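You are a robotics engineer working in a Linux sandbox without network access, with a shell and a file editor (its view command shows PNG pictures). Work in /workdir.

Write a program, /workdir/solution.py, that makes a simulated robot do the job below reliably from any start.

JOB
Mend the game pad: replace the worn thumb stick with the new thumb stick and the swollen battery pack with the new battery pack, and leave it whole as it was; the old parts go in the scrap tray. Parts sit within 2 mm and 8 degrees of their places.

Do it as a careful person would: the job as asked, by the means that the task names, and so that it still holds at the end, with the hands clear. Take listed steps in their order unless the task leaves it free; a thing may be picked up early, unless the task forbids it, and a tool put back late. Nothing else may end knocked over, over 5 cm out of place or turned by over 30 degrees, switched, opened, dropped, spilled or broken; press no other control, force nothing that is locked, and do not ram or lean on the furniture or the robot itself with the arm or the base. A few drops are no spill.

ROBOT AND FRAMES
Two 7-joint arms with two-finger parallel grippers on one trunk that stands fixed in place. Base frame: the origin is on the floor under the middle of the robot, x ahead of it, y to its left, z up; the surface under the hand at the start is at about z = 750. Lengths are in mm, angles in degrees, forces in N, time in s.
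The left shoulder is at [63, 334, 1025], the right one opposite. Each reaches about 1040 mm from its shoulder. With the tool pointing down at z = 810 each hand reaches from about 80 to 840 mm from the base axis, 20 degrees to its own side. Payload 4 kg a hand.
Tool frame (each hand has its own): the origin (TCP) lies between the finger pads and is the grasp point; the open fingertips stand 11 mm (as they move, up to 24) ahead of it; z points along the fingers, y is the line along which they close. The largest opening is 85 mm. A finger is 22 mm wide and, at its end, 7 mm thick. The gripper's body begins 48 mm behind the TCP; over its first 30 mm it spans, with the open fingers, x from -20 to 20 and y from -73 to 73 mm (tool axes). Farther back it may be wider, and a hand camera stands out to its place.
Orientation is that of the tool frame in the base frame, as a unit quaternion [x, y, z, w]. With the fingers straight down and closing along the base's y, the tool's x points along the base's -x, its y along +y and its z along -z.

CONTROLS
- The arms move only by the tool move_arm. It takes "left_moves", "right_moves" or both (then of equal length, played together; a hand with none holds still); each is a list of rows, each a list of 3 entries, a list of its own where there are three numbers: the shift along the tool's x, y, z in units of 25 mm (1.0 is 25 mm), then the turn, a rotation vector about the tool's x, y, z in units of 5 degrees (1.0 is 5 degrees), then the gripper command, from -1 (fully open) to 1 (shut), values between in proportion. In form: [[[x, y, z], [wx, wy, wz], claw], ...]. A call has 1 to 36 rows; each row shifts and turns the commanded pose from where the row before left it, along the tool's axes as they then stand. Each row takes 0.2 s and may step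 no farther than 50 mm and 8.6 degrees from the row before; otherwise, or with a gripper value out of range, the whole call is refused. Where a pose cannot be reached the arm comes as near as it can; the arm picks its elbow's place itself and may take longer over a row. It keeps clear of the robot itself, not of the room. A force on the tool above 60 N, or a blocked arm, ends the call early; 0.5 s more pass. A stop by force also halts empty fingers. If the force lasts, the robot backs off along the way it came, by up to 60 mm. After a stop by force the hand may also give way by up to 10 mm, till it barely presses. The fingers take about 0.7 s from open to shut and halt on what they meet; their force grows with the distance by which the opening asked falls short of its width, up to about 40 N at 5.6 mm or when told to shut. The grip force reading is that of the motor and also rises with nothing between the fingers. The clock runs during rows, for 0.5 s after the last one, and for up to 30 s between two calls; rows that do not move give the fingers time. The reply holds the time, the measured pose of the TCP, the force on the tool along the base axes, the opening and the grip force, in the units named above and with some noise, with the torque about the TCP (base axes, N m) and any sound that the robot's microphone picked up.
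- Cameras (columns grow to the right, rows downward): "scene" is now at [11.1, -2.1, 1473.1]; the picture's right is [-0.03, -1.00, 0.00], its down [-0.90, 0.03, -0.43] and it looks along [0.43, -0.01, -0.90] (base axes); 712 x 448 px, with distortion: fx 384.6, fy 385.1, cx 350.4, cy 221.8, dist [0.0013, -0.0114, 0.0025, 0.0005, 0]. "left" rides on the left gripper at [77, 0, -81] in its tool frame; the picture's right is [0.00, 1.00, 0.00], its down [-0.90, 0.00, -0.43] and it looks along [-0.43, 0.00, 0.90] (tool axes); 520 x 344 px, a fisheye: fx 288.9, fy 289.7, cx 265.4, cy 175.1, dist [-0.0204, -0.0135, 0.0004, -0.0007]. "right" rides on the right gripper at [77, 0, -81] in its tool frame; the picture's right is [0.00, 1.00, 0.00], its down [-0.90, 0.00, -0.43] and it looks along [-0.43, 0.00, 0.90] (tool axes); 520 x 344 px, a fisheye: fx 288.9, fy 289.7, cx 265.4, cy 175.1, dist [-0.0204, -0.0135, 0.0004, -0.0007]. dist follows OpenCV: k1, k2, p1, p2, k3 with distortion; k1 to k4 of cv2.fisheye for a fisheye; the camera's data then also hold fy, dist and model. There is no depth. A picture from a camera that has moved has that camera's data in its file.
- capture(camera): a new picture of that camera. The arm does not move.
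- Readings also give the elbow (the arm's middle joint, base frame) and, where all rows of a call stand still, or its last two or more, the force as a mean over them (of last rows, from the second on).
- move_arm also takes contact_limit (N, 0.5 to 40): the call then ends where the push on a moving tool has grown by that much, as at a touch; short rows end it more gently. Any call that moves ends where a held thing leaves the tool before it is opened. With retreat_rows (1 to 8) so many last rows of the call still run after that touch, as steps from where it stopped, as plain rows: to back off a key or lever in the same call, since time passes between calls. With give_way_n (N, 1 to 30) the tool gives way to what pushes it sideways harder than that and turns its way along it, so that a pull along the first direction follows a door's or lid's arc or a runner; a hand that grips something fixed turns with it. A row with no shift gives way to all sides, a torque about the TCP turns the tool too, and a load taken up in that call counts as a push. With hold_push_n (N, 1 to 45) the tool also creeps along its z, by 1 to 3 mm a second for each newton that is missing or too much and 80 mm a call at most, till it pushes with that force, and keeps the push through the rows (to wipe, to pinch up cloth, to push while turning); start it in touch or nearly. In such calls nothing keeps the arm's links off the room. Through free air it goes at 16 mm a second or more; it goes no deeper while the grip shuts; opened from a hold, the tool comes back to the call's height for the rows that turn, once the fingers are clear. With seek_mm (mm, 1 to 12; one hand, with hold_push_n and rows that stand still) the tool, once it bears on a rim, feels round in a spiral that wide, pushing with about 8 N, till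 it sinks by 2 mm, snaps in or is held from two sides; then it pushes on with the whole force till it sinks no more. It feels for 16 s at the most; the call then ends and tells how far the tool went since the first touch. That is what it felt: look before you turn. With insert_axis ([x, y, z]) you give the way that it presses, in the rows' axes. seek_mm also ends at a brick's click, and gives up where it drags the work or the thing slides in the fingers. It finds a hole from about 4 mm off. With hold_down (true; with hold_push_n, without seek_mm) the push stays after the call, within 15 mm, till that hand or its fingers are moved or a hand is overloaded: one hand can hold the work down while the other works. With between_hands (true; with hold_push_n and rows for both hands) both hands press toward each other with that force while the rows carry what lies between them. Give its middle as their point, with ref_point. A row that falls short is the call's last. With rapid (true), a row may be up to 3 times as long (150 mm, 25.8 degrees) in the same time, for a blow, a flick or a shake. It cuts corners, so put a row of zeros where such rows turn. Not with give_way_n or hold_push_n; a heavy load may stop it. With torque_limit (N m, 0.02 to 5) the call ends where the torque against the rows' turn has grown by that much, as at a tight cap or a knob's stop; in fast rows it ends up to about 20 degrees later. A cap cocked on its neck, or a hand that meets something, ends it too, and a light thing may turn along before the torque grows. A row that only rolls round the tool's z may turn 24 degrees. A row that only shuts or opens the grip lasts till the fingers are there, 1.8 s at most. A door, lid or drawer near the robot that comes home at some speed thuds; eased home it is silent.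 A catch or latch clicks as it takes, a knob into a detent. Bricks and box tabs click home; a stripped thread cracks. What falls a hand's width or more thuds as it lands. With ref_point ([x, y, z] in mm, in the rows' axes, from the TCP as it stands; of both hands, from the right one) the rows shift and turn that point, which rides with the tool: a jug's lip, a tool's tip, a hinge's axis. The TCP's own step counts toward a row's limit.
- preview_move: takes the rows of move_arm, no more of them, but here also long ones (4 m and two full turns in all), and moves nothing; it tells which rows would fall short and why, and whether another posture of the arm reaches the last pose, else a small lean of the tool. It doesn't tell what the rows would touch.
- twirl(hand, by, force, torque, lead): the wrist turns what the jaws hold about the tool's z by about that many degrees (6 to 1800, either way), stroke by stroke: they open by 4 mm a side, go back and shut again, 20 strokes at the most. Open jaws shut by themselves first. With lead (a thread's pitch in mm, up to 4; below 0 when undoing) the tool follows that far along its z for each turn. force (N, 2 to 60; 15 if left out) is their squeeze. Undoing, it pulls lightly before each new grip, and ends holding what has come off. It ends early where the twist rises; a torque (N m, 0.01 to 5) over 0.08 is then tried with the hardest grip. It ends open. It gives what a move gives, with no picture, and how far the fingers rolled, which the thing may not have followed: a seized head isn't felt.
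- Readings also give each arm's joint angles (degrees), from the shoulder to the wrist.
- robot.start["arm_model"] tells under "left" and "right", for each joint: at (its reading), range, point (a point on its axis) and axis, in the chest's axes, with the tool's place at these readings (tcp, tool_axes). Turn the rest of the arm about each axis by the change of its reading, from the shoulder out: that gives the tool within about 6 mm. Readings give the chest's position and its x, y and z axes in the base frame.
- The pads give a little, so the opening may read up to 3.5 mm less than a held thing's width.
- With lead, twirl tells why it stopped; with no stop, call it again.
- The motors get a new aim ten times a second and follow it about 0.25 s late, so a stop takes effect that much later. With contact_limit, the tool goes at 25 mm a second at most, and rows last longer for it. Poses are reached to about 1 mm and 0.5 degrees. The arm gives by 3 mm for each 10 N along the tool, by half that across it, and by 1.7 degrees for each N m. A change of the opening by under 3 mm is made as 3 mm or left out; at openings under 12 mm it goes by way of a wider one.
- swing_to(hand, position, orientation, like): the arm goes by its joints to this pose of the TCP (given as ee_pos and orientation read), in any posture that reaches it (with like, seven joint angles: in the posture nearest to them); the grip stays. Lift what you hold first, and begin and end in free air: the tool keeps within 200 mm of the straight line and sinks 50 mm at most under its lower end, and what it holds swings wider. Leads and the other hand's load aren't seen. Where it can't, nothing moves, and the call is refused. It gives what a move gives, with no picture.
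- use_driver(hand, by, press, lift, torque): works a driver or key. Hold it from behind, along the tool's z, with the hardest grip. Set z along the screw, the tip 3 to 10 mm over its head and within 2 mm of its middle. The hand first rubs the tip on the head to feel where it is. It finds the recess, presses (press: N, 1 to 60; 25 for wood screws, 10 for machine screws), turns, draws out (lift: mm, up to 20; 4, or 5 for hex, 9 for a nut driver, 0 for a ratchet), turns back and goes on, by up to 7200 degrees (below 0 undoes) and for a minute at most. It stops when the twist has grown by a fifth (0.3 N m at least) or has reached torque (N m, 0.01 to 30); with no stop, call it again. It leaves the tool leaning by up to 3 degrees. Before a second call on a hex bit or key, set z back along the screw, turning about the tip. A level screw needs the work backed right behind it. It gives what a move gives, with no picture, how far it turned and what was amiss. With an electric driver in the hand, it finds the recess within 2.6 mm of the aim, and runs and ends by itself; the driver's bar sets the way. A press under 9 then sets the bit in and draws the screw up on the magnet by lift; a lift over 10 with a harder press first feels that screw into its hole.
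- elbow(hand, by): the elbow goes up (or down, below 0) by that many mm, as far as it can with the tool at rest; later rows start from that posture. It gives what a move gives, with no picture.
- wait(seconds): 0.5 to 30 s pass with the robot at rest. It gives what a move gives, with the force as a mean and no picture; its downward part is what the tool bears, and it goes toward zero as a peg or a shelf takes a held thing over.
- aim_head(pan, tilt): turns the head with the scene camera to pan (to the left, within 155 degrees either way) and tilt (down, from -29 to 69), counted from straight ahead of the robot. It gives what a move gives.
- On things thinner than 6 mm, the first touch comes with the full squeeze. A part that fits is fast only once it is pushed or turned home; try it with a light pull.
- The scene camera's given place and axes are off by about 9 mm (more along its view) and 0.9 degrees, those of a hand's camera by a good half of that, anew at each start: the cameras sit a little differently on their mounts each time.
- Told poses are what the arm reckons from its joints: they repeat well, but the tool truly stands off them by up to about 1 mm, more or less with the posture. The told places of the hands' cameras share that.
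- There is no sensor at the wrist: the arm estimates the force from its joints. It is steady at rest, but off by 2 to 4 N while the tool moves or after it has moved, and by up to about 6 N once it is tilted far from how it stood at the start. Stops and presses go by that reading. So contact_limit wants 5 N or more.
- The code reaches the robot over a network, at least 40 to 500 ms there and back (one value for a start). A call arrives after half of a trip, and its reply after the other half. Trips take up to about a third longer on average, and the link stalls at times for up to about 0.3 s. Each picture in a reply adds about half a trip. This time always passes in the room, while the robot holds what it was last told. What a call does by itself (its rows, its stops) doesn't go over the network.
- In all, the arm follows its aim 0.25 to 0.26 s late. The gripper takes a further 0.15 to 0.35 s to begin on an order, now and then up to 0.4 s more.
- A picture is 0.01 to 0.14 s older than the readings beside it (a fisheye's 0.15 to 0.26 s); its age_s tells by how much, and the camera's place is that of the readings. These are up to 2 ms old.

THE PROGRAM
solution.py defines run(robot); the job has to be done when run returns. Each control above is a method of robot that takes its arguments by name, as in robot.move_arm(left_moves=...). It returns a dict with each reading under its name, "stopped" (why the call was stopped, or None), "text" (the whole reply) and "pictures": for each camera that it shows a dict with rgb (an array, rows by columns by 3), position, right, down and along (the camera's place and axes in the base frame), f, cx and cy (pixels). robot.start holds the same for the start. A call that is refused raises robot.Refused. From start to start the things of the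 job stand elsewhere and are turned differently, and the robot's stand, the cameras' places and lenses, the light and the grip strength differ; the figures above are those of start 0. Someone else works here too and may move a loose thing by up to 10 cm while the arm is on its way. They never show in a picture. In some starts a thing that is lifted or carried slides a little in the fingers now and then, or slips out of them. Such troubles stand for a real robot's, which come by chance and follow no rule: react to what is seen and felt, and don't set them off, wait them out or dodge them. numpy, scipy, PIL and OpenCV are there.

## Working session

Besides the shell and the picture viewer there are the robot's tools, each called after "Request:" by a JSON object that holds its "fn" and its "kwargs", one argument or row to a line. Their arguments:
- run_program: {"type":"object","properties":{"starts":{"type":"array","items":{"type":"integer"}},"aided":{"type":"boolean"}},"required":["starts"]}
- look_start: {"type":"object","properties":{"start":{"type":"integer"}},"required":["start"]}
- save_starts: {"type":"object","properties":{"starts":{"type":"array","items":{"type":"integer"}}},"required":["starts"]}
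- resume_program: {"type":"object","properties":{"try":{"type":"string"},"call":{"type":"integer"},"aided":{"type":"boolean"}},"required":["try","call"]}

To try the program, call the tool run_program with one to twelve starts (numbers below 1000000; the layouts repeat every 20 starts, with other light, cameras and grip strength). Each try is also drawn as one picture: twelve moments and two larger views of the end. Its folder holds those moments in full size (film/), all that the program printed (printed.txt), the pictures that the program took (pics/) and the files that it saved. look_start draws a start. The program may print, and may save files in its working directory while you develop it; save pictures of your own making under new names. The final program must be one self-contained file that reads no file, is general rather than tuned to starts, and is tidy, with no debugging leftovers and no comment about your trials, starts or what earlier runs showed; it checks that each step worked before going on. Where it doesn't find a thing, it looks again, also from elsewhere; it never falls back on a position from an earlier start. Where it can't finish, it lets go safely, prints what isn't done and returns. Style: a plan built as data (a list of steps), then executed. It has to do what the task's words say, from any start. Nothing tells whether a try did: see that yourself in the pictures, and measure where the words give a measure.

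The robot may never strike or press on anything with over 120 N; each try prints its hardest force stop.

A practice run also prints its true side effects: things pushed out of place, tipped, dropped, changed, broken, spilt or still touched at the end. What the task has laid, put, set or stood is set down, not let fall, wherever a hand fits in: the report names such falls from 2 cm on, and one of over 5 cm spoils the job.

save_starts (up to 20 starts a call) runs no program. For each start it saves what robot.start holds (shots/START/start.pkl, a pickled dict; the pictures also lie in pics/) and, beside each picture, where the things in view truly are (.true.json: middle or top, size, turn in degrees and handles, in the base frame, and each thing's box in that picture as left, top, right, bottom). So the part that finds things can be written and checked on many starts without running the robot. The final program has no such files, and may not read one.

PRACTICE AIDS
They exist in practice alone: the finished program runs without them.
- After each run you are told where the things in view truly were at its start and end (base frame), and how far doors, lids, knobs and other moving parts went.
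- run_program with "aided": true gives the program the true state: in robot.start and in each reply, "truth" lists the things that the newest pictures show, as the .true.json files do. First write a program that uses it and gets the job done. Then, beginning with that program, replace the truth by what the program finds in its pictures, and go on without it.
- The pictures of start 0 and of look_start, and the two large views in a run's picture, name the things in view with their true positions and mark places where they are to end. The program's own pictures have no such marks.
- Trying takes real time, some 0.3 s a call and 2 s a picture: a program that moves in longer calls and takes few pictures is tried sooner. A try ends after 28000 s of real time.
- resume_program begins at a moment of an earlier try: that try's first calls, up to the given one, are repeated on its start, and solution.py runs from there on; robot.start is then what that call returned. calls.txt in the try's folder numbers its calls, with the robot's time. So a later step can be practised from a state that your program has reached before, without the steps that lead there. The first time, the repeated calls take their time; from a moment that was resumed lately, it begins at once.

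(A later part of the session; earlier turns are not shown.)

Request:
{"fn": "run_program", "kwargs": {
  "starts": [120,141,162,183,204,225,246,267,288,309],
  "aided": false
}}

```text
start 120: the program ran to its end; ended at 440 s after 209 calls; force stops 0; side effects: none; picture: runs/024_start120/film.png
truly, at the start (base frame, mm): game pad body middle [394.0, 47.0, 759.0], turned -64.0 degrees; battery pack middle [284.0, 225.0, 754.0], turned 107.0 degrees; thumb stick middle [393.0, 262.0, 763.0], turned -17.0 degrees; face shell middle [394.0, 47.0, 772.0], turned -64.0 degrees; worn thumb stick middle [375.0, 84.0, 777.0], turned -64.0 degrees; scrap tray top [350.0, -155.0, 754.0], turned -90.0 degrees; heating plate plug middle [555.0, -130.0, 783.0], turned 90.0 degrees; heating plate cord middle [662.0, -65.0, 762.0]; toothbrush middle [545.0, 360.0, 758.0], turned 94.0 degrees; heating plate middle [640.0, 150.0, 790.0], turned 90.0 degrees; scrap tray middle [350.0, -155.0, 764.0], turned -90.0 degrees; spare battery middle [630.0, 355.0, 752.0], turned 85.0 degrees; cleaning sponge middle [550.0, 500.0, 761.0]; spare battery middle [635.0, 480.0, 752.0], turned 94.0 degrees; small plastic cup middle [648.0, 550.0, 770.0], turned 90.0 degrees; alcohol pad tin middle [555.0, 595.0, 757.0], turned 90.0 degrees
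truly, at the end (base frame, mm): game pad body middle [393.0, 47.0, 759.0], turned -64.0 degrees; thumb stick middle [375.0, 84.0, 777.0], turned -65.0 degrees; face shell middle [393.0, 47.0, 772.0], turned -64.0 degrees; worn thumb stick middle [375.0, -155.0, 767.0], turned -9.0 degrees; swollen battery pack middle [327.0, -158.0, 758.0], turned -73.0 degrees; scrap tray top [350.0, -155.0, 754.0], turned -90.0 degrees; cleaning sponge middle [550.0, 500.0, 761.0]; alcohol pad tin middle [555.0, 595.0, 757.0], turned 90.0 degrees; toothbrush middle [545.0, 360.0, 758.0], turned 94.0 degrees; lid middle [638.0, 677.0, 860.0], turned -90.0 degrees; spare battery middle [635.0, 480.0, 752.0], turned 94.0 degrees; small plastic cup middle [648.0, 550.0, 770.0], turned 90.0 degrees; big plastic cup middle [650.0, 611.0, 785.0], turned 90.0 degrees; alcohol bottle middle [638.0, 677.0, 806.0], turned -90.0 degrees; scrap tray middle [350.0, -155.0, 764.0], turned -90.0 degrees; spare battery middle [630.0, 355.0, 752.0], turned 85.0 degrees
The game pad is mended.

start 141: the program ran to its end; ended at 448 s after 203 calls; force stops 0; side effects: none; picture: runs/024_start141/film.png
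truly, at the start (base frame, mm): game pad body middle [455.0, 15.0, 759.0], turned -129.0 degrees; battery pack middle [366.0, 168.0, 754.0], turned 69.0 degrees; thumb stick middle [311.0, 132.0, 763.0], turned -121.0 degrees; face shell middle [455.0, 15.0, 772.0], turned -129.0 degrees; worn thumb stick middle [481.0, 47.0, 777.0], turned -129.0 degrees; scrap tray top [350.0, -205.0, 754.0], turned -90.0 degrees; heating plate plug middle [555.0, -180.0, 783.0], turned 90.0 degrees; toothbrush middle [545.0, 310.0, 758.0], turned 94.0 degrees; spare battery middle [630.0, 305.0, 752.0], turned 85.0 degrees; heating plate middle [640.0, 100.0, 790.0], turned 90.0 degrees; scrap tray middle [350.0, -205.0, 764.0], turned -90.0 degrees; heating plate cord middle [662.0, -115.0, 762.0]; cleaning sponge middle [550.0, 450.0, 761.0]; spare battery middle [635.0, 430.0, 752.0], turned 94.0 degrees; small plastic cup middle [648.0, 500.0, 770.0], turned 90.0 degrees; alcohol pad tin middle [555.0, 545.0, 757.0], turned 90.0 degrees
truly, at the end (base frame, mm): game pad body middle [449.0, 13.0, 759.0], turned -129.0 degrees; thumb stick middle [475.0, 44.0, 777.0], turned -129.0 degrees; face shell middle [449.0, 13.0, 772.0], turned -129.0 degrees; worn thumb stick middle [376.0, -205.0, 767.0], turned -162.0 degrees; swollen battery pack middle [328.0, -207.0, 758.0], turned -145.0 degrees; scrap tray top [350.0, -205.0, 754.0], turned -90.0 degrees; cleaning sponge middle [550.0, 450.0, 761.0]; alcohol pad tin middle [555.0, 545.0, 757.0], turned 90.0 degrees; lid middle [638.0, 627.0, 860.0], turned -90.0 degrees; scrap tray middle [350.0, -205.0, 764.0], turned -90.0 degrees; toothbrush middle [545.0, 310.0, 758.0], turned 94.0 degrees; alcohol bottle middle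 [638.0, 627.0, 806.0], turned -90.0 degrees; big plastic cup middle [650.0, 561.0, 785.0], turned 90.0 degrees; small plastic cup middle [648.0, 500.0, 770.0], turned 90.0 degrees; spare battery middle [635.0, 430.0, 752.0], turned 94.0 degrees; lid middle [652.0, 686.0, 831.0], turned -90.0 degrees
The game pad is mended.

start 162: the program ran to its end; ended at 418 s after 201 calls; force stops 0; side effects: none; picture: runs/024_start162/film.png
truly, at the start (base frame, mm): game pad body middle [462.0, -4.0, 759.0], turned -122.0 degrees; battery pack middle [477.0, 153.0, 754.0], turned 171.0 degrees; thumb stick middle [388.0, 209.0, 763.0], turned -149.0 degrees; face shell middle [462.0, -4.0, 772.0], turned -122.0 degrees; worn thumb stick middle [484.0, 31.0, 777.0], turned -122.0 degrees; scrap tray top [350.0, -205.0, 754.0], turned -90.0 degrees; heating plate plug middle [555.0, -180.0, 783.0], turned 90.0 degrees; heating plate cord middle [662.0, -115.0, 762.0]; scrap tray middle [350.0, -205.0, 764.0], turned -90.0 degrees; toothbrush middle [545.0, 310.0, 758.0], turned 94.0 degrees; heating plate middle [640.0, 100.0, 790.0], turned 90.0 degrees; spare battery middle [630.0, 305.0, 752.0], turned 85.0 degrees; cleaning sponge middle [550.0, 450.0, 761.0]
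truly, at the end (base frame, mm): game pad body middle [457.0, -7.0, 759.0], turned -123.0 degrees; thumb stick middle [479.0, 27.0, 777.0], turned 148.0 degrees; face shell middle [457.0, -7.0, 772.0], turned -123.0 degrees; worn thumb stick middle [377.0, -205.0, 767.0], turned -154.0 degrees; swollen battery pack middle [328.0, -206.0, 758.0], turned -128.0 degrees; scrap tray top [350.0, -205.0, 754.0], turned -90.0 degrees; cleaning sponge middle [550.0, 450.0, 761.0]; alcohol pad tin middle [555.0, 545.0, 757.0], turned 90.0 degrees; lid middle [638.0, 627.0, 860.0], turned -90.0 degrees; scrap tray middle [350.0, -205.0, 764.0], turned -90.0 degrees; toothbrush middle [545.0, 310.0, 758.0], turned 94.0 degrees; alcohol bottle middle [638.0, 627.0, 806.0], turned -90.0 degrees; big plastic cup middle [650.0, 561.0, 785.0], turned 90.0 degrees; small plastic cup middle [648.0, 500.0, 770.0], turned 90.0 degrees; spare battery middle [635.0, 430.0, 752.0], turned 94.0 degrees; lid middle [652.0, 686.0, 831.0], turned -90.0 degrees
The game pad is mended.

start 183: the program ran to its end; ended at 495 s after 203 calls; force stops 0; side effects: none; picture: runs/024_start183/film.png
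truly, at the start (base frame, mm): game pad body middle [505.0, -119.0, 759.0], turned -102.0 degrees; battery pack middle [387.0, 45.0, 754.0], turned -141.0 degrees; thumb stick middle [392.0, 136.0, 763.0], turned 172.0 degrees; face shell middle [505.0, -119.0, 772.0], turned -102.0 degrees; worn thumb stick middle [514.0, -79.0, 777.0], turned -102.0 degrees; scrap tray top [329.0, -73.0, 754.0], turned -17.0 degrees; heating plate plug middle [555.0, -280.0, 783.0], turned 90.0 degrees; toothbrush middle [545.0, 210.0, 758.0], turned 94.0 degrees; spare battery middle [630.0, 205.0, 752.0], turned 85.0 degrees; heating plate middle [640.0, 0.0, 790.0], turned 90.0 degrees; heating plate cord middle [662.0, -215.0, 762.0]; cleaning sponge middle [550.0, 350.0, 761.0]; spare battery middle [635.0, 330.0, 752.0], turned 94.0 degrees; scrap tray middle [329.0, -73.0, 764.0], turned -17.0 degrees; small plastic cup middle [648.0, 400.0, 770.0], turned 90.0 degrees; alcohol pad tin middle [555.0, 445.0, 757.0], turned 90.0 degrees
truly, at the end (base frame, mm): game pad body middle [500.0, -119.0, 759.0], turned -102.0 degrees; thumb stick middle [509.0, -79.0, 777.0], turned 168.0 degrees; face shell middle [500.0, -119.0, 772.0], turned -102.0 degrees; worn thumb stick middle [322.0, -98.0, 767.0], turned -118.0 degrees; swollen battery pack middle [336.0, -52.0, 758.0], turned -110.0 degrees; scrap tray top [329.0, -73.0, 754.0], turned -17.0 degrees; alcohol pad tin middle [555.0, 445.0, 757.0], turned 90.0 degrees; lid middle [638.0, 527.0, 860.0], turned -90.0 degrees; cleaning sponge middle [550.0, 350.0, 761.0]; alcohol bottle middle [638.0, 527.0, 806.0], turned -90.0 degrees; lid middle [652.0, 586.0, 831.0], turned -90.0 degrees; heating plate plug middle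 [555.0, -280.0, 783.0], turned 90.0 degrees; big plastic cup middle [650.0, 461.0, 785.0], turned 90.0 degrees; flux bottle middle [652.0, 586.0, 791.0], turned -90.0 degrees; small plastic cup middle [648.0, 400.0, 770.0], turned 90.0 degrees; lid middle [640.0, 700.0, 786.0], turned -90.0 degrees
The game pad is mended.

start 204: the program ran to its end; ended at 431 s after 205 calls; force stops 0; side effects: none; picture: runs/024_start204/film.png
truly, at the start (base frame, mm): game pad body middle [372.0, 19.0, 759.0], turned -45.0 degrees; battery pack middle [250.0, 172.0, 754.0], turned 74.0 degrees; thumb stick middle [438.0, 300.0, 763.0], turned -124.0 degrees; face shell middle [372.0, 19.0, 772.0], turned -45.0 degrees; worn thumb stick middle [342.0, 48.0, 777.0], turned -45.0 degrees; scrap tray top [300.0, -155.0, 754.0], turned -90.0 degrees; heating plate plug middle [505.0, -130.0, 783.0], turned 90.0 degrees; heating plate middle [590.0, 150.0, 790.0], turned 90.0 degrees; toothbrush middle [495.0, 360.0, 758.0], turned 94.0 degrees; spare battery middle [580.0, 355.0, 752.0], turned 85.0 degrees; heating plate cord middle [612.0, -65.0, 762.0]; scrap tray middle [300.0, -155.0, 764.0], turned -90.0 degrees; cleaning sponge middle [500.0, 500.0, 761.0]; spare battery middle [585.0, 480.0, 752.0], turned 94.0 degrees; small plastic cup middle [598.0, 550.0, 770.0], turned 90.0 degrees; job sheet middle [786.0, 360.0, 752.0], its own corners [[845.0, 295.0, 750.0], [866.0, 397.0, 752.0], [728.0, 425.0, 752.0], [707.0, 323.0, 752.0]], 100% lying open
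truly, at the end (base frame, mm): game pad body middle [369.0, 20.0, 759.0], turned -46.0 degrees; thumb stick middle [341.0, 49.0, 777.0], turned -136.0 degrees; face shell middle [369.0, 20.0, 772.0], turned -46.0 degrees; worn thumb stick middle [325.0, -155.0, 767.0], turned -14.0 degrees; swollen battery pack middle [279.0, -156.0, 758.0], turned -64.0 degrees; scrap tray top [300.0, -155.0, 754.0], turned -90.0 degrees; cleaning sponge middle [500.0, 500.0, 761.0]; alcohol pad tin middle [505.0, 595.0, 757.0], turned 90.0 degrees; toothbrush middle [495.0, 360.0, 758.0], turned 94.0 degrees; lid middle [588.0, 677.0, 860.0], turned -90.0 degrees; spare battery middle [585.0, 480.0, 752.0], turned 94.0 degrees; small plastic cup middle [598.0, 550.0, 770.0], turned 90.0 degrees; big plastic cup middle [600.0, 611.0, 785.0], turned 90.0 degrees; alcohol bottle middle [588.0, 677.0, 806.0], turned -90.0 degrees; spare battery middle [580.0, 355.0, 752.0], turned 85.0 degrees; lid middle [602.0, 736.0, 831.0], turned -90.0 degrees
The game pad is mended.

start 225: the program ran to its end; ended at 446 s after 221 calls; force stops 0; side effects: none; picture: runs/024_start225/film.png
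truly, at the start (base frame, mm): game pad body middle [340.0, -13.0, 759.0], turned -68.0 degrees; battery pack middle [500.0, 41.0, 754.0], turned -73.0 degrees; thumb stick middle [416.0, 118.0, 763.0], turned 37.0 degrees; face shell middle [340.0, -13.0, 772.0], turned -68.0 degrees; worn thumb stick middle [325.0, 25.0, 777.0], turned -68.0 degrees; scrap tray top [350.0, -255.0, 754.0], turned -90.0 degrees; heating plate plug middle [555.0, -230.0, 783.0], turned 90.0 degrees; heating plate cord middle [662.0, -165.0, 762.0]; toothbrush middle [545.0, 260.0, 758.0], turned 94.0 degrees; scrap tray middle [350.0, -255.0, 764.0], turned -90.0 degrees; spare battery middle [630.0, 255.0, 752.0], turned 85.0 degrees; heating plate middle [640.0, 50.0, 790.0], turned 90.0 degrees; cleaning sponge middle [550.0, 400.0, 761.0]; spare battery middle [635.0, 380.0, 752.0], turned 94.0 degrees; small plastic cup middle [648.0, 450.0, 770.0], turned 90.0 degrees; alcohol pad tin middle [555.0, 495.0, 757.0], turned 90.0 degrees
truly, at the end (base frame, mm): game pad body middle [342.0, -13.0, 759.0], turned -69.0 degrees; thumb stick middle [327.0, 25.0, 777.0], turned 22.0 degrees; face shell middle [342.0, -13.0, 772.0], turned -69.0 degrees; worn thumb stick middle [376.0, -255.0, 767.0], turned -14.0 degrees; swollen battery pack middle [329.0, -256.0, 758.0], turned -77.0 degrees; scrap tray top [350.0, -256.0, 754.0], turned -90.0 degrees; alcohol pad tin middle [555.0, 495.0, 757.0], turned 90.0 degrees; scrap tray middle [350.0, -256.0, 764.0], turned -90.0 degrees; cleaning sponge middle [550.0, 400.0, 761.0]; lid middle [638.0, 577.0, 860.0], turned -90.0 degrees; alcohol bottle middle [638.0, 577.0, 806.0], turned -90.0 degrees; lid middle [652.0, 636.0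, 831.0], turned -90.0 degrees; big plastic cup middle [650.0, 511.0, 785.0], turned 90.0 degrees; small plastic cup middle [648.0, 450.0, 770.0], turned 90.0 degrees; heating plate plug middle [555.0, -230.0, 783.0], turned 90.0 degrees; flux bottle middle [652.0, 636.0, 791.0], turned -90.0 degrees
put the face shell back: the face shell has slid in the fingers
The game pad is mended.

start 246: the program ran to its end; ended at 538 s after 232 calls; force stops 0; side effects: none; picture: runs/024_start246/film.png
truly, at the start (base frame, mm): game pad body middle [330.0, -57.0, 759.0], turned -63.0 degrees; battery pack middle [265.0, 212.0, 754.0], turned 63.0 degrees; thumb stick middle [263.0, 94.0, 763.0], turned 2.0 degrees; face shell middle [330.0, -57.0, 772.0], turned -63.0 degrees; worn thumb stick middle [312.0, -21.0, 777.0], turned -63.0 degrees; scrap tray top [300.0, -255.0, 754.0], turned -90.0 degrees; heating plate middle [590.0, 50.0, 790.0], turned 90.0 degrees; heating plate plug middle [505.0, -230.0, 783.0], turned 90.0 degrees; toothbrush middle [495.0, 260.0, 758.0], turned 94.0 degrees; spare battery middle [580.0, 255.0, 752.0], turned 85.0 degrees; scrap tray middle [300.0, -255.0, 764.0], turned -90.0 degrees; heating plate cord middle [612.0, -165.0, 762.0]; spare battery middle [585.0, 380.0, 752.0], turned 94.0 degrees; cleaning sponge middle [500.0, 400.0, 761.0]; job sheet middle [786.0, 260.0, 752.0], its own corners [[845.0, 195.0, 750.0], [865.0, 298.0, 752.0], [728.0, 326.0, 752.0], [707.0, 223.0, 752.0]], 100% lying open; mobile phone middle [830.0, 90.0, 754.0], turned 98.0 degrees
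truly, at the end (base frame, mm): game pad body middle [329.0, -59.0, 759.0], turned -63.0 degrees; thumb stick middle [310.0, -23.0, 777.0], turned 27.0 degrees; face shell middle [329.0, -59.0, 772.0], turned -63.0 degrees; worn thumb stick middle [274.0, -255.0, 767.0], turned -18.0 degrees; swollen battery pack middle [323.0, -257.0, 758.0], turned -82.0 degrees; scrap tray top [300.0, -255.0, 754.0], turned -90.0 degrees; alcohol pad tin middle [505.0, 495.0, 757.0], turned 90.0 degrees; lid middle [588.0, 577.0, 860.0], turned -90.0 degrees; cleaning sponge middle [500.0, 400.0, 761.0]; scrap tray middle [300.0, -255.0, 764.0], turned -90.0 degrees; alcohol bottle middle [588.0, 577.0, 806.0], turned -90.0 degrees; lid middle [602.0, 636.0, 831.0], turned -90.0 degrees; big plastic cup middle [600.0, 511.0, 785.0], turned 90.0 degrees; small plastic cup middle [598.0, 450.0, 770.0], turned 90.0 degrees; flux bottle middle [602.0, 636.0, 791.0], turned -90.0 degrees; spare battery middle [585.0, 380.0, 752.0], turned 94.0 degrees
The game pad is mended.

start 267: the program ran to its end; ended at 470 s after 233 calls; force stops 0; side effects: none; picture: runs/024_start267/film.png
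truly, at the start (base frame, mm): game pad body middle [426.0, 81.0, 759.0], turned -45.0 degrees; battery pack middle [442.0, 214.0, 754.0], turned 5.0 degrees; thumb stick middle [348.0, 228.0, 763.0], turned 60.0 degrees; face shell middle [426.0, 81.0, 772.0], turned -45.0 degrees; worn thumb stick middle [397.0, 110.0, 777.0], turned -45.0 degrees; scrap tray top [350.0, -155.0, 754.0], turned -90.0 degrees; heating plate plug middle [555.0, -130.0, 783.0], turned 90.0 degrees; scrap tray middle [350.0, -155.0, 764.0], turned -90.0 degrees; heating plate cord middle [662.0, -65.0, 762.0]; toothbrush middle [545.0, 360.0, 758.0], turned 94.0 degrees; cleaning sponge middle [550.0, 500.0, 761.0]; spare battery middle [630.0, 355.0, 752.0], turned 85.0 degrees; spare battery middle [635.0, 480.0, 752.0], turned 94.0 degrees; heating plate middle [640.0, 150.0, 790.0], turned 90.0 degrees; small plastic cup middle [648.0, 550.0, 770.0], turned 90.0 degrees; alcohol pad tin middle [555.0, 595.0, 757.0], turned 90.0 degrees
truly, at the end (base frame, mm): game pad body middle [424.0, 80.0, 759.0], turned -48.0 degrees; thumb stick middle [396.0, 111.0, 777.0], turned 42.0 degrees; face shell middle [424.0, 80.0, 772.0], turned -48.0 degrees; worn thumb stick middle [376.0, -155.0, 767.0], turned -9.0 degrees; swollen battery pack middle [329.0, -155.0, 758.0], turned -68.0 degrees; scrap tray top [350.0, -155.0, 754.0], turned -90.0 degrees; cleaning sponge middle [550.0, 500.0, 761.0]; alcohol pad tin middle [555.0, 595.0, 757.0], turned 90.0 degrees; toothbrush middle [545.0, 360.0, 758.0], turned 94.0 degrees; lid middle [638.0, 677.0, 860.0], turned -90.0 degrees; spare battery middle [635.0, 480.0, 752.0], turned 94.0 degrees; small plastic cup middle [648.0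, 550.0, 770.0], turned 90.0 degrees; big plastic cup middle [650.0, 611.0, 785.0], turned 90.0 degrees; alcohol bottle middle [638.0, 677.0, 806.0], turned -90.0 degrees; scrap tray middle [350.0, -155.0, 764.0], turned -90.0 degrees; spare battery middle [630.0, 355.0, 752.0], turned 85.0 degrees
put the face shell back: the face shell has slid in the fingers
The game pad is mended.

start 288: the program ran to its end; ended at 462 s after 214 calls; force stops 0; side effects: none; picture: runs/024_start288/film.png
truly, at the start (base frame, mm): game pad body middle [409.0, 31.0, 759.0], turned -58.0 degrees; battery pack middle [438.0, 214.0, 754.0], turned 13.0 degrees; thumb stick middle [241.0, 166.0, 763.0], turned 167.0 degrees; face shell middle [409.0, 31.0, 772.0], turned -58.0 degrees; worn thumb stick middle [387.0, 66.0, 777.0], turned -58.0 degrees; scrap tray top [300.0, -205.0, 754.0], turned -90.0 degrees; toothbrush middle [495.0, 310.0, 758.0], turned 94.0 degrees; heating plate plug middle [505.0, -180.0, 783.0], turned 90.0 degrees; spare battery middle [580.0, 305.0, 752.0], turned 85.0 degrees; heating plate middle [590.0, 100.0, 790.0], turned 90.0 degrees; cleaning sponge middle [500.0, 450.0, 761.0]; heating plate cord middle [612.0, -115.0, 762.0]; spare battery middle [585.0, 430.0, 752.0], turned 94.0 degrees; scrap tray middle [300.0, -205.0, 764.0], turned -90.0 degrees; small plastic cup middle [598.0, 500.0, 770.0], turned 90.0 degrees; alcohol pad tin middle [505.0, 545.0, 757.0], turned 90.0 degrees
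truly, at the end (base frame, mm): game pad body middle [406.0, 34.0, 759.0], turned -60.0 degrees; thumb stick middle [386.0, 69.0, 777.0], turned -150.0 degrees; face shell middle [406.0, 34.0, 772.0], turned -60.0 degrees; worn thumb stick middle [274.0, -205.0, 767.0], turned -17.0 degrees; swollen battery pack middle [323.0, -207.0, 758.0], turned -89.0 degrees; scrap tray top [300.0, -205.0, 754.0], turned -90.0 degrees; cleaning sponge middle [500.0, 450.0, 761.0]; alcohol pad tin middle [505.0, 545.0, 757.0], turned 90.0 degrees; lid middle [588.0, 627.0, 860.0], turned -90.0 degrees; alcohol bottle middle [588.0, 627.0, 806.0], turned -90.0 degrees; big plastic cup middle [600.0, 561.0, 785.0], turned 90.0 degrees; small plastic cup middle [598.0, 500.0, 770.0], turned 90.0 degrees; toothbrush middle [495.0, 310.0, 758.0], turned 94.0 degrees; spare battery middle [585.0, 430.0, 752.0], turned 94.0 degrees; lid middle [602.0, 686.0, 831.0], turned -90.0 degrees; scrap tray middle [300.0, -205.0, 764.0], turned -90.0 degrees
The game pad is mended.

start 309: the program ran to its end; ended at 463 s after 223 calls; force stops 0; side effects: none; picture: runs/024_start309/film.png
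truly, at the start (base frame, mm): game pad body middle [426.0, 91.0, 759.0], turned -139.0 degrees; battery pack middle [403.0, 247.0, 754.0], turned -140.0 degrees; thumb stick middle [331.0, 304.0, 763.0], turned 163.0 degrees; face shell middle [426.0, 91.0, 772.0], turned -139.0 degrees; worn thumb stick middle [457.0, 118.0, 777.0], turned -139.0 degrees; scrap tray top [350.0, -105.0, 754.0], turned -90.0 degrees; toothbrush middle [545.0, 410.0, 758.0], turned 94.0 degrees; scrap tray middle [350.0, -105.0, 764.0], turned -90.0 degrees; cleaning sponge middle [550.0, 550.0, 761.0]; spare battery middle [630.0, 405.0, 752.0], turned 85.0 degrees; heating plate plug middle [555.0, -80.0, 783.0], turned 90.0 degrees; spare battery middle [635.0, 530.0, 752.0], turned 94.0 degrees; heating plate middle [640.0, 200.0, 790.0], turned 90.0 degrees; small plastic cup middle [648.0, 600.0, 770.0], turned 90.0 degrees; alcohol pad tin middle [555.0, 645.0, 757.0], turned 90.0 degrees; lid middle [638.0, 727.0, 860.0], turned -90.0 degrees
truly, at the end (base frame, mm): game pad body middle [422.0, 88.0, 759.0], turned -139.0 degrees; thumb stick middle [453.0, 115.0, 777.0], turned -139.0 degrees; face shell middle [422.0, 88.0, 772.0], turned -139.0 degrees; worn thumb stick middle [325.0, -104.0, 767.0], turned -173.0 degrees; swollen battery pack middle [375.0, -107.0, 758.0], turned -179.0 degrees; scrap tray top [350.0, -105.0, 754.0], turned -90.0 degrees; cleaning sponge middle [550.0, 550.0, 761.0]; toothbrush middle [545.0, 410.0, 758.0], turned 94.0 degrees; alcohol pad tin middle [555.0, 645.0, 757.0], turned 90.0 degrees; spare battery middle [635.0, 530.0, 752.0], turned 94.0 degrees; spare battery middle [630.0, 405.0, 752.0], turned 85.0 degrees; lid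 middle [638.0, 727.0, 860.0], turned -90.0 degrees; small plastic cup middle [648.0, 600.0, 770.0], turned 90.0 degrees; big plastic cup middle [650.0, 661.0, 785.0], turned 90.0 degrees; alcohol bottle middle [638.0, 727.0, 806.0], turned -90.0 degrees
fit the new thumb stick: the fingers missed the new thumb stick
The game pad is mended.
```

```bash
cd /workdir; ls; cmp solution.py dev/final1.py && echo same; ls runs | tail -15; ls runs/024_start120 runs/024_start120/pics | head -120; cat dev/common.py
```

```text
__pycache__
dev
pics
runs
shots
solution.py
start0
same
023_start12
023_start13
023_start14
023_start17
023_start7
024_start120
024_start141
024_start162
024_start183
024_start204
024_start225
024_start246
024_start267
024_start288
024_start309
runs/024_start120:
calls.txt
film
film.png
pics
printed.txt
solution.py

runs/024_start120/pics:
000_left.json
000_left.png
000_right.json
000_right.png
000_scene.json
000_scene.png
008_scene.json
008_scene.png
012_left.json
012_left.png
014_left.json
014_left.png
017_left.json
017_left.png
022_left.json
022_left.png
024_left.json
024_left.png
027_left.json
027_left.png
032_left.json
032_left.png
038_left.json
038_left.png
060_left.json
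060_left.png
065_left.json
065_left.png
070_left.json
070_left.png
091_left.json
091_left.png
096_left.json
096_left.png
100_left.json
100_left.png
116_left.json
116_left.png
123_left.json
123_left.png
128_left.json
128_left.png
132_left.json
132_left.png
136_left.json
136_left.png
139_left.json
139_left.png
148_left.json
148_left.png
150_left.json
150_left.png
157_left.json
157_left.png
164_left.json
164_left.png
168_left.json
168_left.png
173_left.json
173_left.png
176_left.json
176_left.png
179_left.json
179_left.png
186_left.json
186_left.png
190_left.json
190_left.png
195_left.json
195_left.png
198_left.json
198_left.png
201_left.json
201_left.png
210_left.json
210_left.png
217_left.json
217_left.png
222_left.json
222_left.png
226_left.json
226_left.png
229_left.json
229_left.png
233_left.json
233_left.png
241_left.json
241_left.png
import pickle,glob,os,sys
for f in ('p0_head','p1_geometry','p2_vision','p3_things'):
    if os.path.exists(f'/workdir/dev/{f}.py'): exec(open(f'/workdir/dev/{f}.py').read())
np.set_printoptions(precision=2,suppress=True,linewidth=200)
def load(f,mount=np.eye(4)):
    f=sorted(glob.glob(f))[0]; p=pickle.load(open(f,'rb')); op=None
    if p['model']=='fisheye':
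        s=p['state']; h=min(('left','right'),key=lambda h:abs(norm(np.array(s[h+'_ee_pos'])-p['position'])-111.8))
        tool=frame(s[h+'_ee_pos'],Rotation.from_quat(s[h+'_orientation']).as_rotvec(degrees=True)); op=s[h+'_gripper_width']
    v=View(p,mount,op); v.name=f; v.truth={t['name']:t for t in (p.get('truth') or []) if 'size' in t and 'centre' in t}; return v
def draw(v,solids,pose,scale=3,box=None,edges=True):
    im=cv2.resize((255*(v.picture['rgb']/255)**.75).astype('u1'),None,fx=scale,fy=scale,interpolation=cv2.INTER_CUBIC); L=inv(v.pose)@pose
    e=find_edges(v,solids,L,3); px=v.pixels(apply(L,e[0])); ok=e[3]&(abs(misses(v,e,L))<1.2)
    for p,o in zip(px,ok): cv2.circle(im,tuple(((p+.5)*scale).astype(int).tolist()),1,(255,0,255) if o else (255,60,0),-1)
    if box:
        c=(v.pixels(L[None,:3,3])[0]*scale) if not len(px) else (px.max(0)+px.min(0))/2*scale
        im=cv2.getRectSubPix(im,(int(box[0]*scale),int(box[1]*scale)),(float(round(c[0])),float(round(c[1]))))
    return im
def tile(ims,cols,out='/workdir/dev/m.png'):
    h=max(i.shape[0] for i in ims); w=max(i.shape[1] for i in ims); W=np.zeros((-(-len(ims)//cols)*h,cols*w,3),'u1')
    for k,i in enumerate(ims): W[k//cols*h:k//cols*h+i.shape[0],k%cols*w:k%cols*w+i.shape[1]]=i
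    cv2.imwrite(out,W[...,::-1])
def ps(P): return '%s yaw %.1f tilt %.1f'%(np.round(P[:3,3],2),yaw_of(P),tilt_of(P))
TH={t.name:t for t in (BODY,SHELL,CLAMP,WORN_STICK,NEW_STICK,SWOLLEN_PACK,NEW_PACK,TRAY)}
TN={NEW_STICK:'thumb stick',NEW_PACK:'battery pack'}
def cap(f):
    f=sorted(glob.glob(f))[0]; p=pickle.load(open(f,'rb')); v=load(f,p['mount']); v.p=p
    v.poses={TH[k]:x for k,x in p['poses'].items()}; v.seated=[TH[k] for k in p['seated']]; v.load=TH.get(p['load']); v.held=p['held']; v.bench=p['bench']; return v
def tr(v,t):
    x=v.truth.get(TN.get(t,t.name)); return x and (x['centre'],x['yaw'],x['tilt'])
```

```bash
cd /workdir; cat runs/024_start120/printed.txt | head -60; echo; tail -150 runs/024_start120/calls.txt | cut -c1-120; ls runs/024_start120/pics | grep png | tail -40
```

```text
The game pad is mended.

60 150.3 s move_arm
61 152.9 s move_arm
62 154.1 s move_arm
63 155.2 s move_arm
64 157.2 s move_arm
65 162.2 s swing_to
66 163.8 s move_arm
67 164.1 s preview_move
68 167.3 s move_arm
69 169.7 s move_arm
70 171.2 s move_arm
71 173.0 s move_arm
72 173.1 s capture
73 174.8 s move_arm
74 178.8 s swing_to
75 180.6 s move_arm
76 180.6 s capture
77 185.8 s swing_to
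78 187.4 s move_arm
79 189.4 s move_arm
80 189.5 s capture
81 192.4 s move_arm
82 194.6 s move_arm
83 197.0 s move_arm
84 201.3 s move_arm
85 203.1 s move_arm
86 205.7 s move_arm
87 206.9 s move_arm
88 208.1 s move_arm
89 210.1 s move_arm
90 215.0 s swing_to
91 216.6 s move_arm
92 221.2 s move_arm
93 221.3 s capture
94 223.1 s move_arm
95 225.8 s move_arm
96 227.4 s move_arm
97 229.2 s move_arm
98 232.2 s move_arm
99 232.3 s capture
100 234.7 s move_arm
101 239.8 s swing_to
102 241.6 s move_arm
103 241.7 s capture
104 244.5 s move_arm
105 248.7 s move_arm
106 250.3 s move_arm
107 250.4 s capture
108 252.1 s move_arm
109 255.1 s move_arm
110 255.2 s capture
111 257.8 s move_arm
112 259.2 s move_arm
113 259.2 s capture
114 260.9 s move_arm
115 262.9 s move_arm
116 265.1 s move_arm
117 267.3 s move_arm
118 268.9 s move_arm
119 270.1 s move_arm
120 272.5 s move_arm
121 272.6 s capture
122 274.4 s move_arm
123 274.5 s capture
124 277.0 s move_arm
125 281.2 s move_arm
126 283.0 s move_arm
127 285.6 s move_arm
128 290.0 s move_arm
129 290.1 s capture
130 292.2 s move_arm
131 295.2 s move_arm
132 296.8 s move_arm
133 298.5 s move_arm
134 301.1 s move_arm
135 301.2 s capture
136 303.7 s move_arm
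137 311.6 s swing_to
138 313.4 s move_arm
139 313.5 s capture
140 315.8 s move_arm
141 319.9 s move_arm
142 321.5 s move_arm
143 321.6 s capture
144 323.3 s move_arm
145 329.5 s move_arm
146 329.6 s capture
147 332.2 s move_arm
148 333.8 s move_arm
149 333.8 s capture
150 335.5 s move_arm
151 337.5 s move_arm
152 338.9 s move_arm
153 340.5 s move_arm
154 342.7 s move_arm
155 342.8 s capture
156 345.3 s move_arm
157 348.4 s swing_to
158 350.2 s move_arm
159 350.3 s capture
160 352.6 s move_arm
161 356.8 s move_arm
162 358.4 s move_arm
163 358.5 s capture
164 360.1 s move_arm
165 363.3 s move_arm
166 363.4 s capture
167 366.0 s move_arm
168 367.4 s move_arm
169 367.5 s capture
170 369.1 s move_arm
171 371.0 s move_arm
172 373.2 s move_arm
173 375.7 s move_arm
174 377.3 s move_arm
175 378.5 s move_arm
176 380.7 s move_arm
177 380.8 s capture
178 383.8 s move_arm
179 385.7 s move_arm
180 387.9 s move_arm
181 389.5 s move_arm
182 390.7 s move_arm
183 393.3 s move_arm
184 393.4 s capture
185 395.7 s move_arm
186 397.8 s swing_to
187 399.6 s move_arm
188 399.7 s capture
189 401.8 s move_arm
190 406.0 s move_arm
191 407.8 s move_arm
192 407.8 s capture
193 409.6 s move_arm
194 414.8 s move_arm
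195 414.9 s capture
196 417.5 s move_arm
197 419.3 s move_arm
198 419.4 s capture
199 421.1 s move_arm
200 423.2 s move_arm
201 425.4 s move_arm
202 427.4 s move_arm
203 429.0 s move_arm
204 430.2 s move_arm
205 432.2 s move_arm
206 432.3 s capture
207 434.1 s move_arm
208 438.4 s swing_to
209 439.9 s move_arm
012_left.png
014_left.png
017_left.png
022_left.png
024_left.png
027_left.png
032_left.png
038_left.png
060_left.png
065_left.png
070_left.png
091_left.png
096_left.png
100_left.png
116_left.png
123_left.png
128_left.png
132_left.png
136_left.png
139_left.png
148_left.png
150_left.png
157_left.png
164_left.png
168_left.png
173_left.png
176_left.png
179_left.png
186_left.png
190_left.png
195_left.png
198_left.png
201_left.png
210_left.png
217_left.png
222_left.png
226_left.png
229_left.png
233_left.png
241_left.png
```

```bash
cd /workdir; sed -n 1,200p solution.py
```

```text
"""Mend the game pad: a new thumb stick and a new battery pack, the old ones to the scrap tray.

The right hand holds the body down by its ledge while the left pulls the face shell, the
battery clamp and the worn stick out of their push fits. The parts then go in from the
inside out. Things are found by fitting their outlines to the hand cameras' pictures.
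"""
from contextlib import suppress
from dataclasses import dataclass
from functools import cached_property, partial
from itertools import islice, product

import cv2
import numpy as np
from numpy.linalg import inv, norm
from scipy.spatial.transform import Rotation

# ---------------------------------------------------------------- geometry


def wrap(angle, period=360.0):
    return (angle + period / 2) % period - period / 2


def ramp(value, start, end):
    """From 0 at start to 1 at end."""
    return np.clip((value - start) / (end - start), 0, 1)


def frame(position=(0, 0, 0), turn=(0, 0, 0)):
    """A 4x4 pose from a position and a rotation vector in degrees."""
    pose = np.eye(4)
    pose[:3, :3] = cv2.Rodrigues(np.radians(np.asarray(turn, float)))[0]
    pose[:3, 3] = position
    return pose


def level(x=0.0, y=0.0, z=0.0, yaw=0.0):
    return frame((x, y, z), (0, 0, yaw))


def apply(pose, points):
    return np.asarray(points, float) @ pose[:3, :3].T + pose[:3, 3]


def turn_of(pose):
    return Rotation.from_matrix(pose[:3, :3]).as_rotvec(degrees=True)


def yaw_of(pose):
    return float(np.degrees(np.arctan2(-pose[0, 1], pose[1, 1])))


def tilt_of(pose):
    return float(np.degrees(np.arccos(np.clip(pose[2, 2], -1, 1))))


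def raised(pose, height):
    return level(z=height) @ pose


def flat(pose, height):
    return level(*pose[:2, 3], height, yaw_of(pose))


def no_lower(pose, height):
    return raised(pose, max(0.0, height - pose[2, 3]))


def angle_between(a, b):
    return float(norm(turn_of(inv(a) @ b)))


def distance(a, b):
    """The level distance between two poses."""
    return float(norm(a[:2, 3] - b[:2, 3]))


def block(length, width, bottom, top, corner=0.0, bevel=0.0, x=0.0, y=0.0):
    """The points of a convex block with round corners and a round top edge."""
    layers = [(0.0, bottom)] + [
        (bevel * (1 - np.cos(a)), top - bevel * (1 - np.sin(a)))
        for a in np.linspace(0, np.pi / 2, 4 if bevel else 1)]
    points = []
    for inset, z in layers:
        inner = max(corner, inset)
        for quarter, (sx, sy) in enumerate([(1, 1), (-1, 1), (-1, -1), (1, -1)]):
            for a in (quarter + np.linspace(0, 1, 7 if corner else 1)) * np.pi / 2:
                points.append([x + sx * (length / 2 - inner) + (inner - inset) * np.cos(a),
                               y + sy * (width / 2 - inner) + (inner - inset) * np.sin(a), z])
    return np.unique(np.round(points, 4), axis=0)


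def disc(diameter, bottom, top, **shape):
    return block(diameter, diameter, bottom, top, corner=diameter / 2, **shape)


# ---------------------------------------------------------------- seeing

HUES = {"teal": (171, 17), "green": (142, 20), "blue": (216, 22),
        "red": (0, 20), "rust": (31, 13), "gold": (48, 26)}
CAMERA = frame((76.9, 0, -81.6), (0, -25.5, 0)) @ level(yaw=90)    # a hand's camera, in its tool frame

# How far a fit may shift a model along its axes and turn it about them.
LYING = (10, 10, 0, 0, 0, 15)
NEARLY_LYING = (10, 10, 8, 2, 2, 15)


def tip_reach(opening):
    """How far the fingertips stand ahead of the TCP at this opening."""
    return float(np.sqrt(57.15 ** 2 - (opening / 2 - 5) ** 2) - 32.7)


def finger_solids(opening):
    tip, gap = tip_reach(opening), opening / 2
    cuts = [(11.5, gap, gap + 8, tip), (11.5, gap, gap + 16, tip - 37),
            (15, gap, gap + 30, tip - 37), (21, 5, 78, -60)]
    return [np.array([[sx * x, side * y, z] for x, near, far, z in pair
                      for sx in (-1, 1) for y in (near, far)])
            for side in (-1, 1) for pair in (cuts[:2], cuts[2:])]


def sample(image, pixels):
    pixels = np.clip(pixels, -9, 9999).astype(np.float32)
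    return cv2.remap(image, pixels[..., 0], pixels[..., 1], cv2.INTER_LINEAR,
                     borderMode=cv2.BORDER_REPLICATE)


def blurred(image, sigma):
    return cv2.GaussianBlur(image, (0, 0), sigma)


def ridges(image, width):
    """What stands out of an image and is narrower than this."""
    return cv2.morphologyEx(image, cv2.MORPH_TOPHAT, np.ones((width, width)))


def likeness(rgb, colour, glare):
    """How well each pixel fits the named colour, from 0 to about 1."""
    high, low, hue = rgb.max(2), rgb.min(2), cv2.cvtColor(rgb, cv2.COLOR_RGB2HSV)[..., 0]
    tint = (np.minimum(high, glare) - low) / (high + 0.1)

    def hue_near(middle, spread):
        return np.exp(-(wrap(hue - middle) / spread) ** 4)

    if colour in HUES:
        return ramp(tint, 0.08, 0.4) * hue_near(*HUES[colour])
    return {"dark": lambda: 1 - high,
            "light": lambda: low,
            "pale": lambda: ramp(low, 0.2, 0.36) * ramp(tint, 0.2, 0.12),
            "black": lambda: ramp(high, 0.6, 0.42) * ramp(tint, 0.3, 0.17),
            "beige": lambda: ramp(tint, 0.05, 0.12) * ramp(tint, 0.5, 0.35) * hue_near(48, 24),
            "ink": lambda: ramp(blurred(ridges(low, 7) * hue_near(216, 40), 1.5), 0.02, 0.1)}[colour]()


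def hull_of(points):
    """The outline of a convex solid given in camera axes: its corners' numbers and rays."""
    rays = points[:, :2] / np.maximum(points[:, 2:], 1.0)
    order = cv2.convexHull(rays.astype(np.float32) * 1000, returnPoints=False).ravel()
    return order, rays[order]


def within(hull, points, margin=0.008):
    rays = points[:, :2] / np.maximum(points[:, 2:], 1.0)
    sides = np.roll(hull, -1, axis=0) - hull
    outward = np.c_[sides[:, 1], -sides[:, 0]] / (norm(sides, axis=1, keepdims=True) + 1e-12)
    return (rays @ outward.T - (hull * outward).sum(1)).max(1) < margin


class View:
    """A picture with its camera, white-balanced on the bench top; a hand's has the jaws' opening."""

    def __init__(self, picture, mount, opening=None):
        self.picture, self.opening = picture, opening
        self.told = frame(picture["position"])
        self.told[:3, :3] = np.array([picture[k] for k in ("right", "down", "along")]).T
        self.pose = self.told if mount is None else self.told @ mount
        self.freedom = NEARLY_LYING if mount is None else LYING
        self.tool = None if opening is None else self.told @ inv(CAMERA)
        rgb = np.asarray(picture["rgb"], np.float32)
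        some = rgb[::4, ::4].reshape(-1, 3)
        pale = some[some.min(1) >= np.percentile(some.min(1), 60)]
        tinted = pale[pale.max(1) <= max(250, np.percentile(pale.max(1), 10))]
        white = np.median(tinted, axis=0) + 1
        self.rgb, self.glare = rgb / white, 250 / white.max()
        self.maps = {}

    def colour(self, name):
        if name not in self.maps:
            self.maps[name] = likeness(blurred(self.rgb, 0.7), name, self.glare).astype(np.float32)
        return self.maps[name]

    def pixels(self, points):
        """Where points given in camera axes lie in the picture."""
        lens, k = self.picture, self.picture["dist"]
        x, y, z = np.moveaxis(points, -1, 0)
        if lens["model"] == "fisheye":
            radius = np.hypot(x, y) + 1e-9
            angle = np.minimum(np.arctan2(radius, z), 1.4)
            gain = angle * np.polyval([k[3], k[2], k[1], k[0], 1], angle ** 2) / radius
        else:
```

View /workdir/runs/024_start120/film.png

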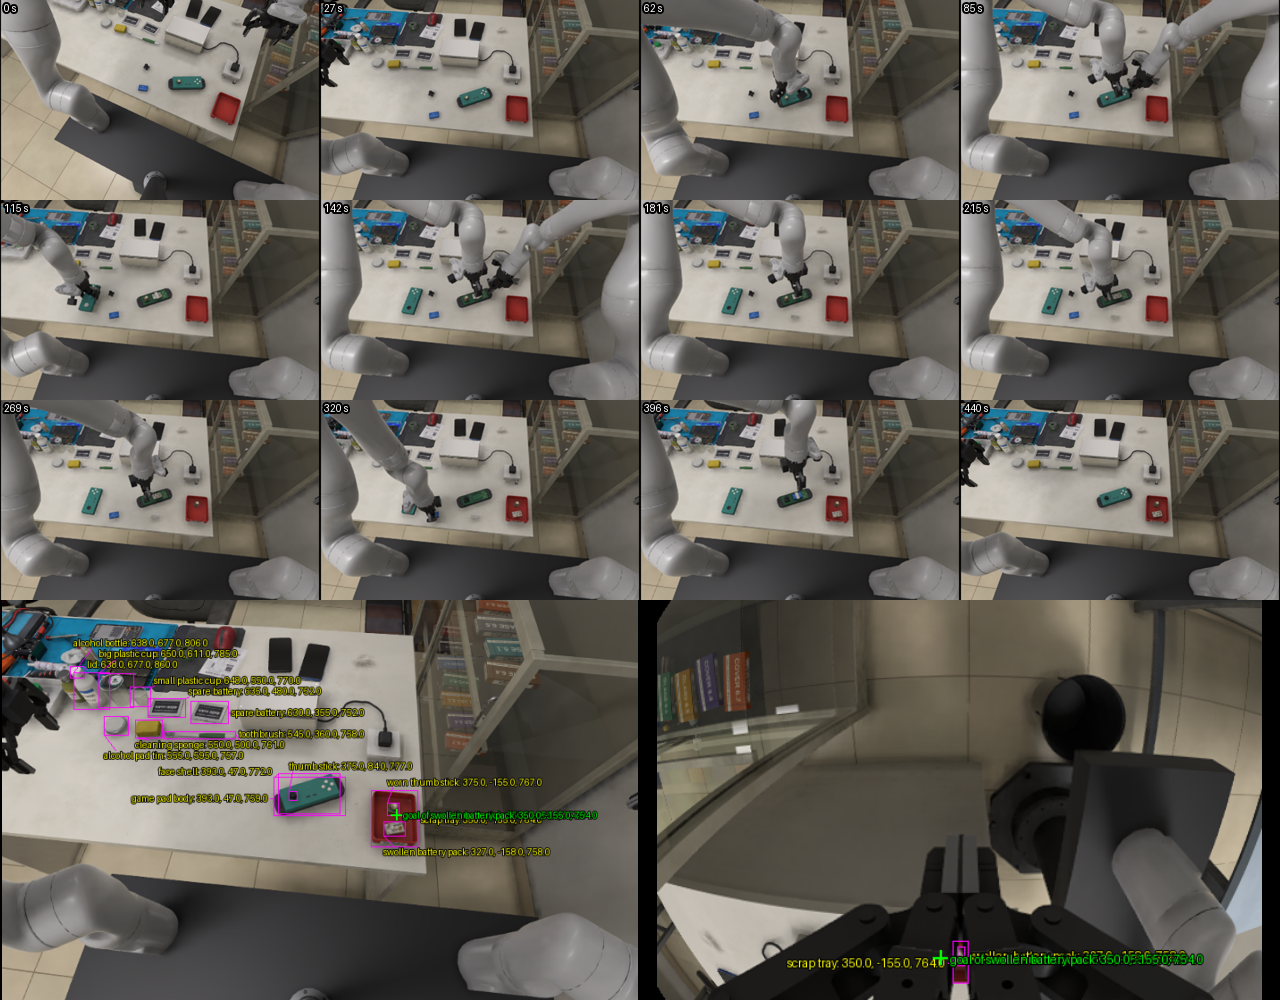

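```bash
cd /workdir; cat > dev/lastopen.py <<'E'
import sys,glob,cv2,numpy as np
run=sys.argv[1]; back=[int(x) for x in sys.argv[2].split(',')]
ims=[]
for d in sorted(glob.glob(f'/workdir/runs/{run}')):
    fs=sorted(glob.glob(d+'/pics/*_left.png'))
    for b in back:
        im=cv2.imread(fs[-b]); im=(255*(im/255)**.8).astype('u1')
        cv2.putText(im,d.split('start')[-1]+' '+fs[-b].split('/')[-1],(5,20),0,.6,(0,0,255),2); ims.append(im)
cols=int(sys.argv[3]); h,w=ims[0].shape[:2]
h=max(i.shape[0] for i in ims); w=max(i.shape[1] for i in ims)
W=np.zeros((-(-len(ims)//cols)*h,cols*w,3),'u1')
for k,i in enumerate(ims): W[k//cols*h:k//cols*h+i.shape[0],k%cols*w:k%cols*w+i.shape[1]]=i
cv2.imwrite('/workdir/dev/m.png',W)
E
python3 dev/lastopen.py 024_start120 9,8,7,6,5,4,3,2,1 3
```

```text
(no output)
```

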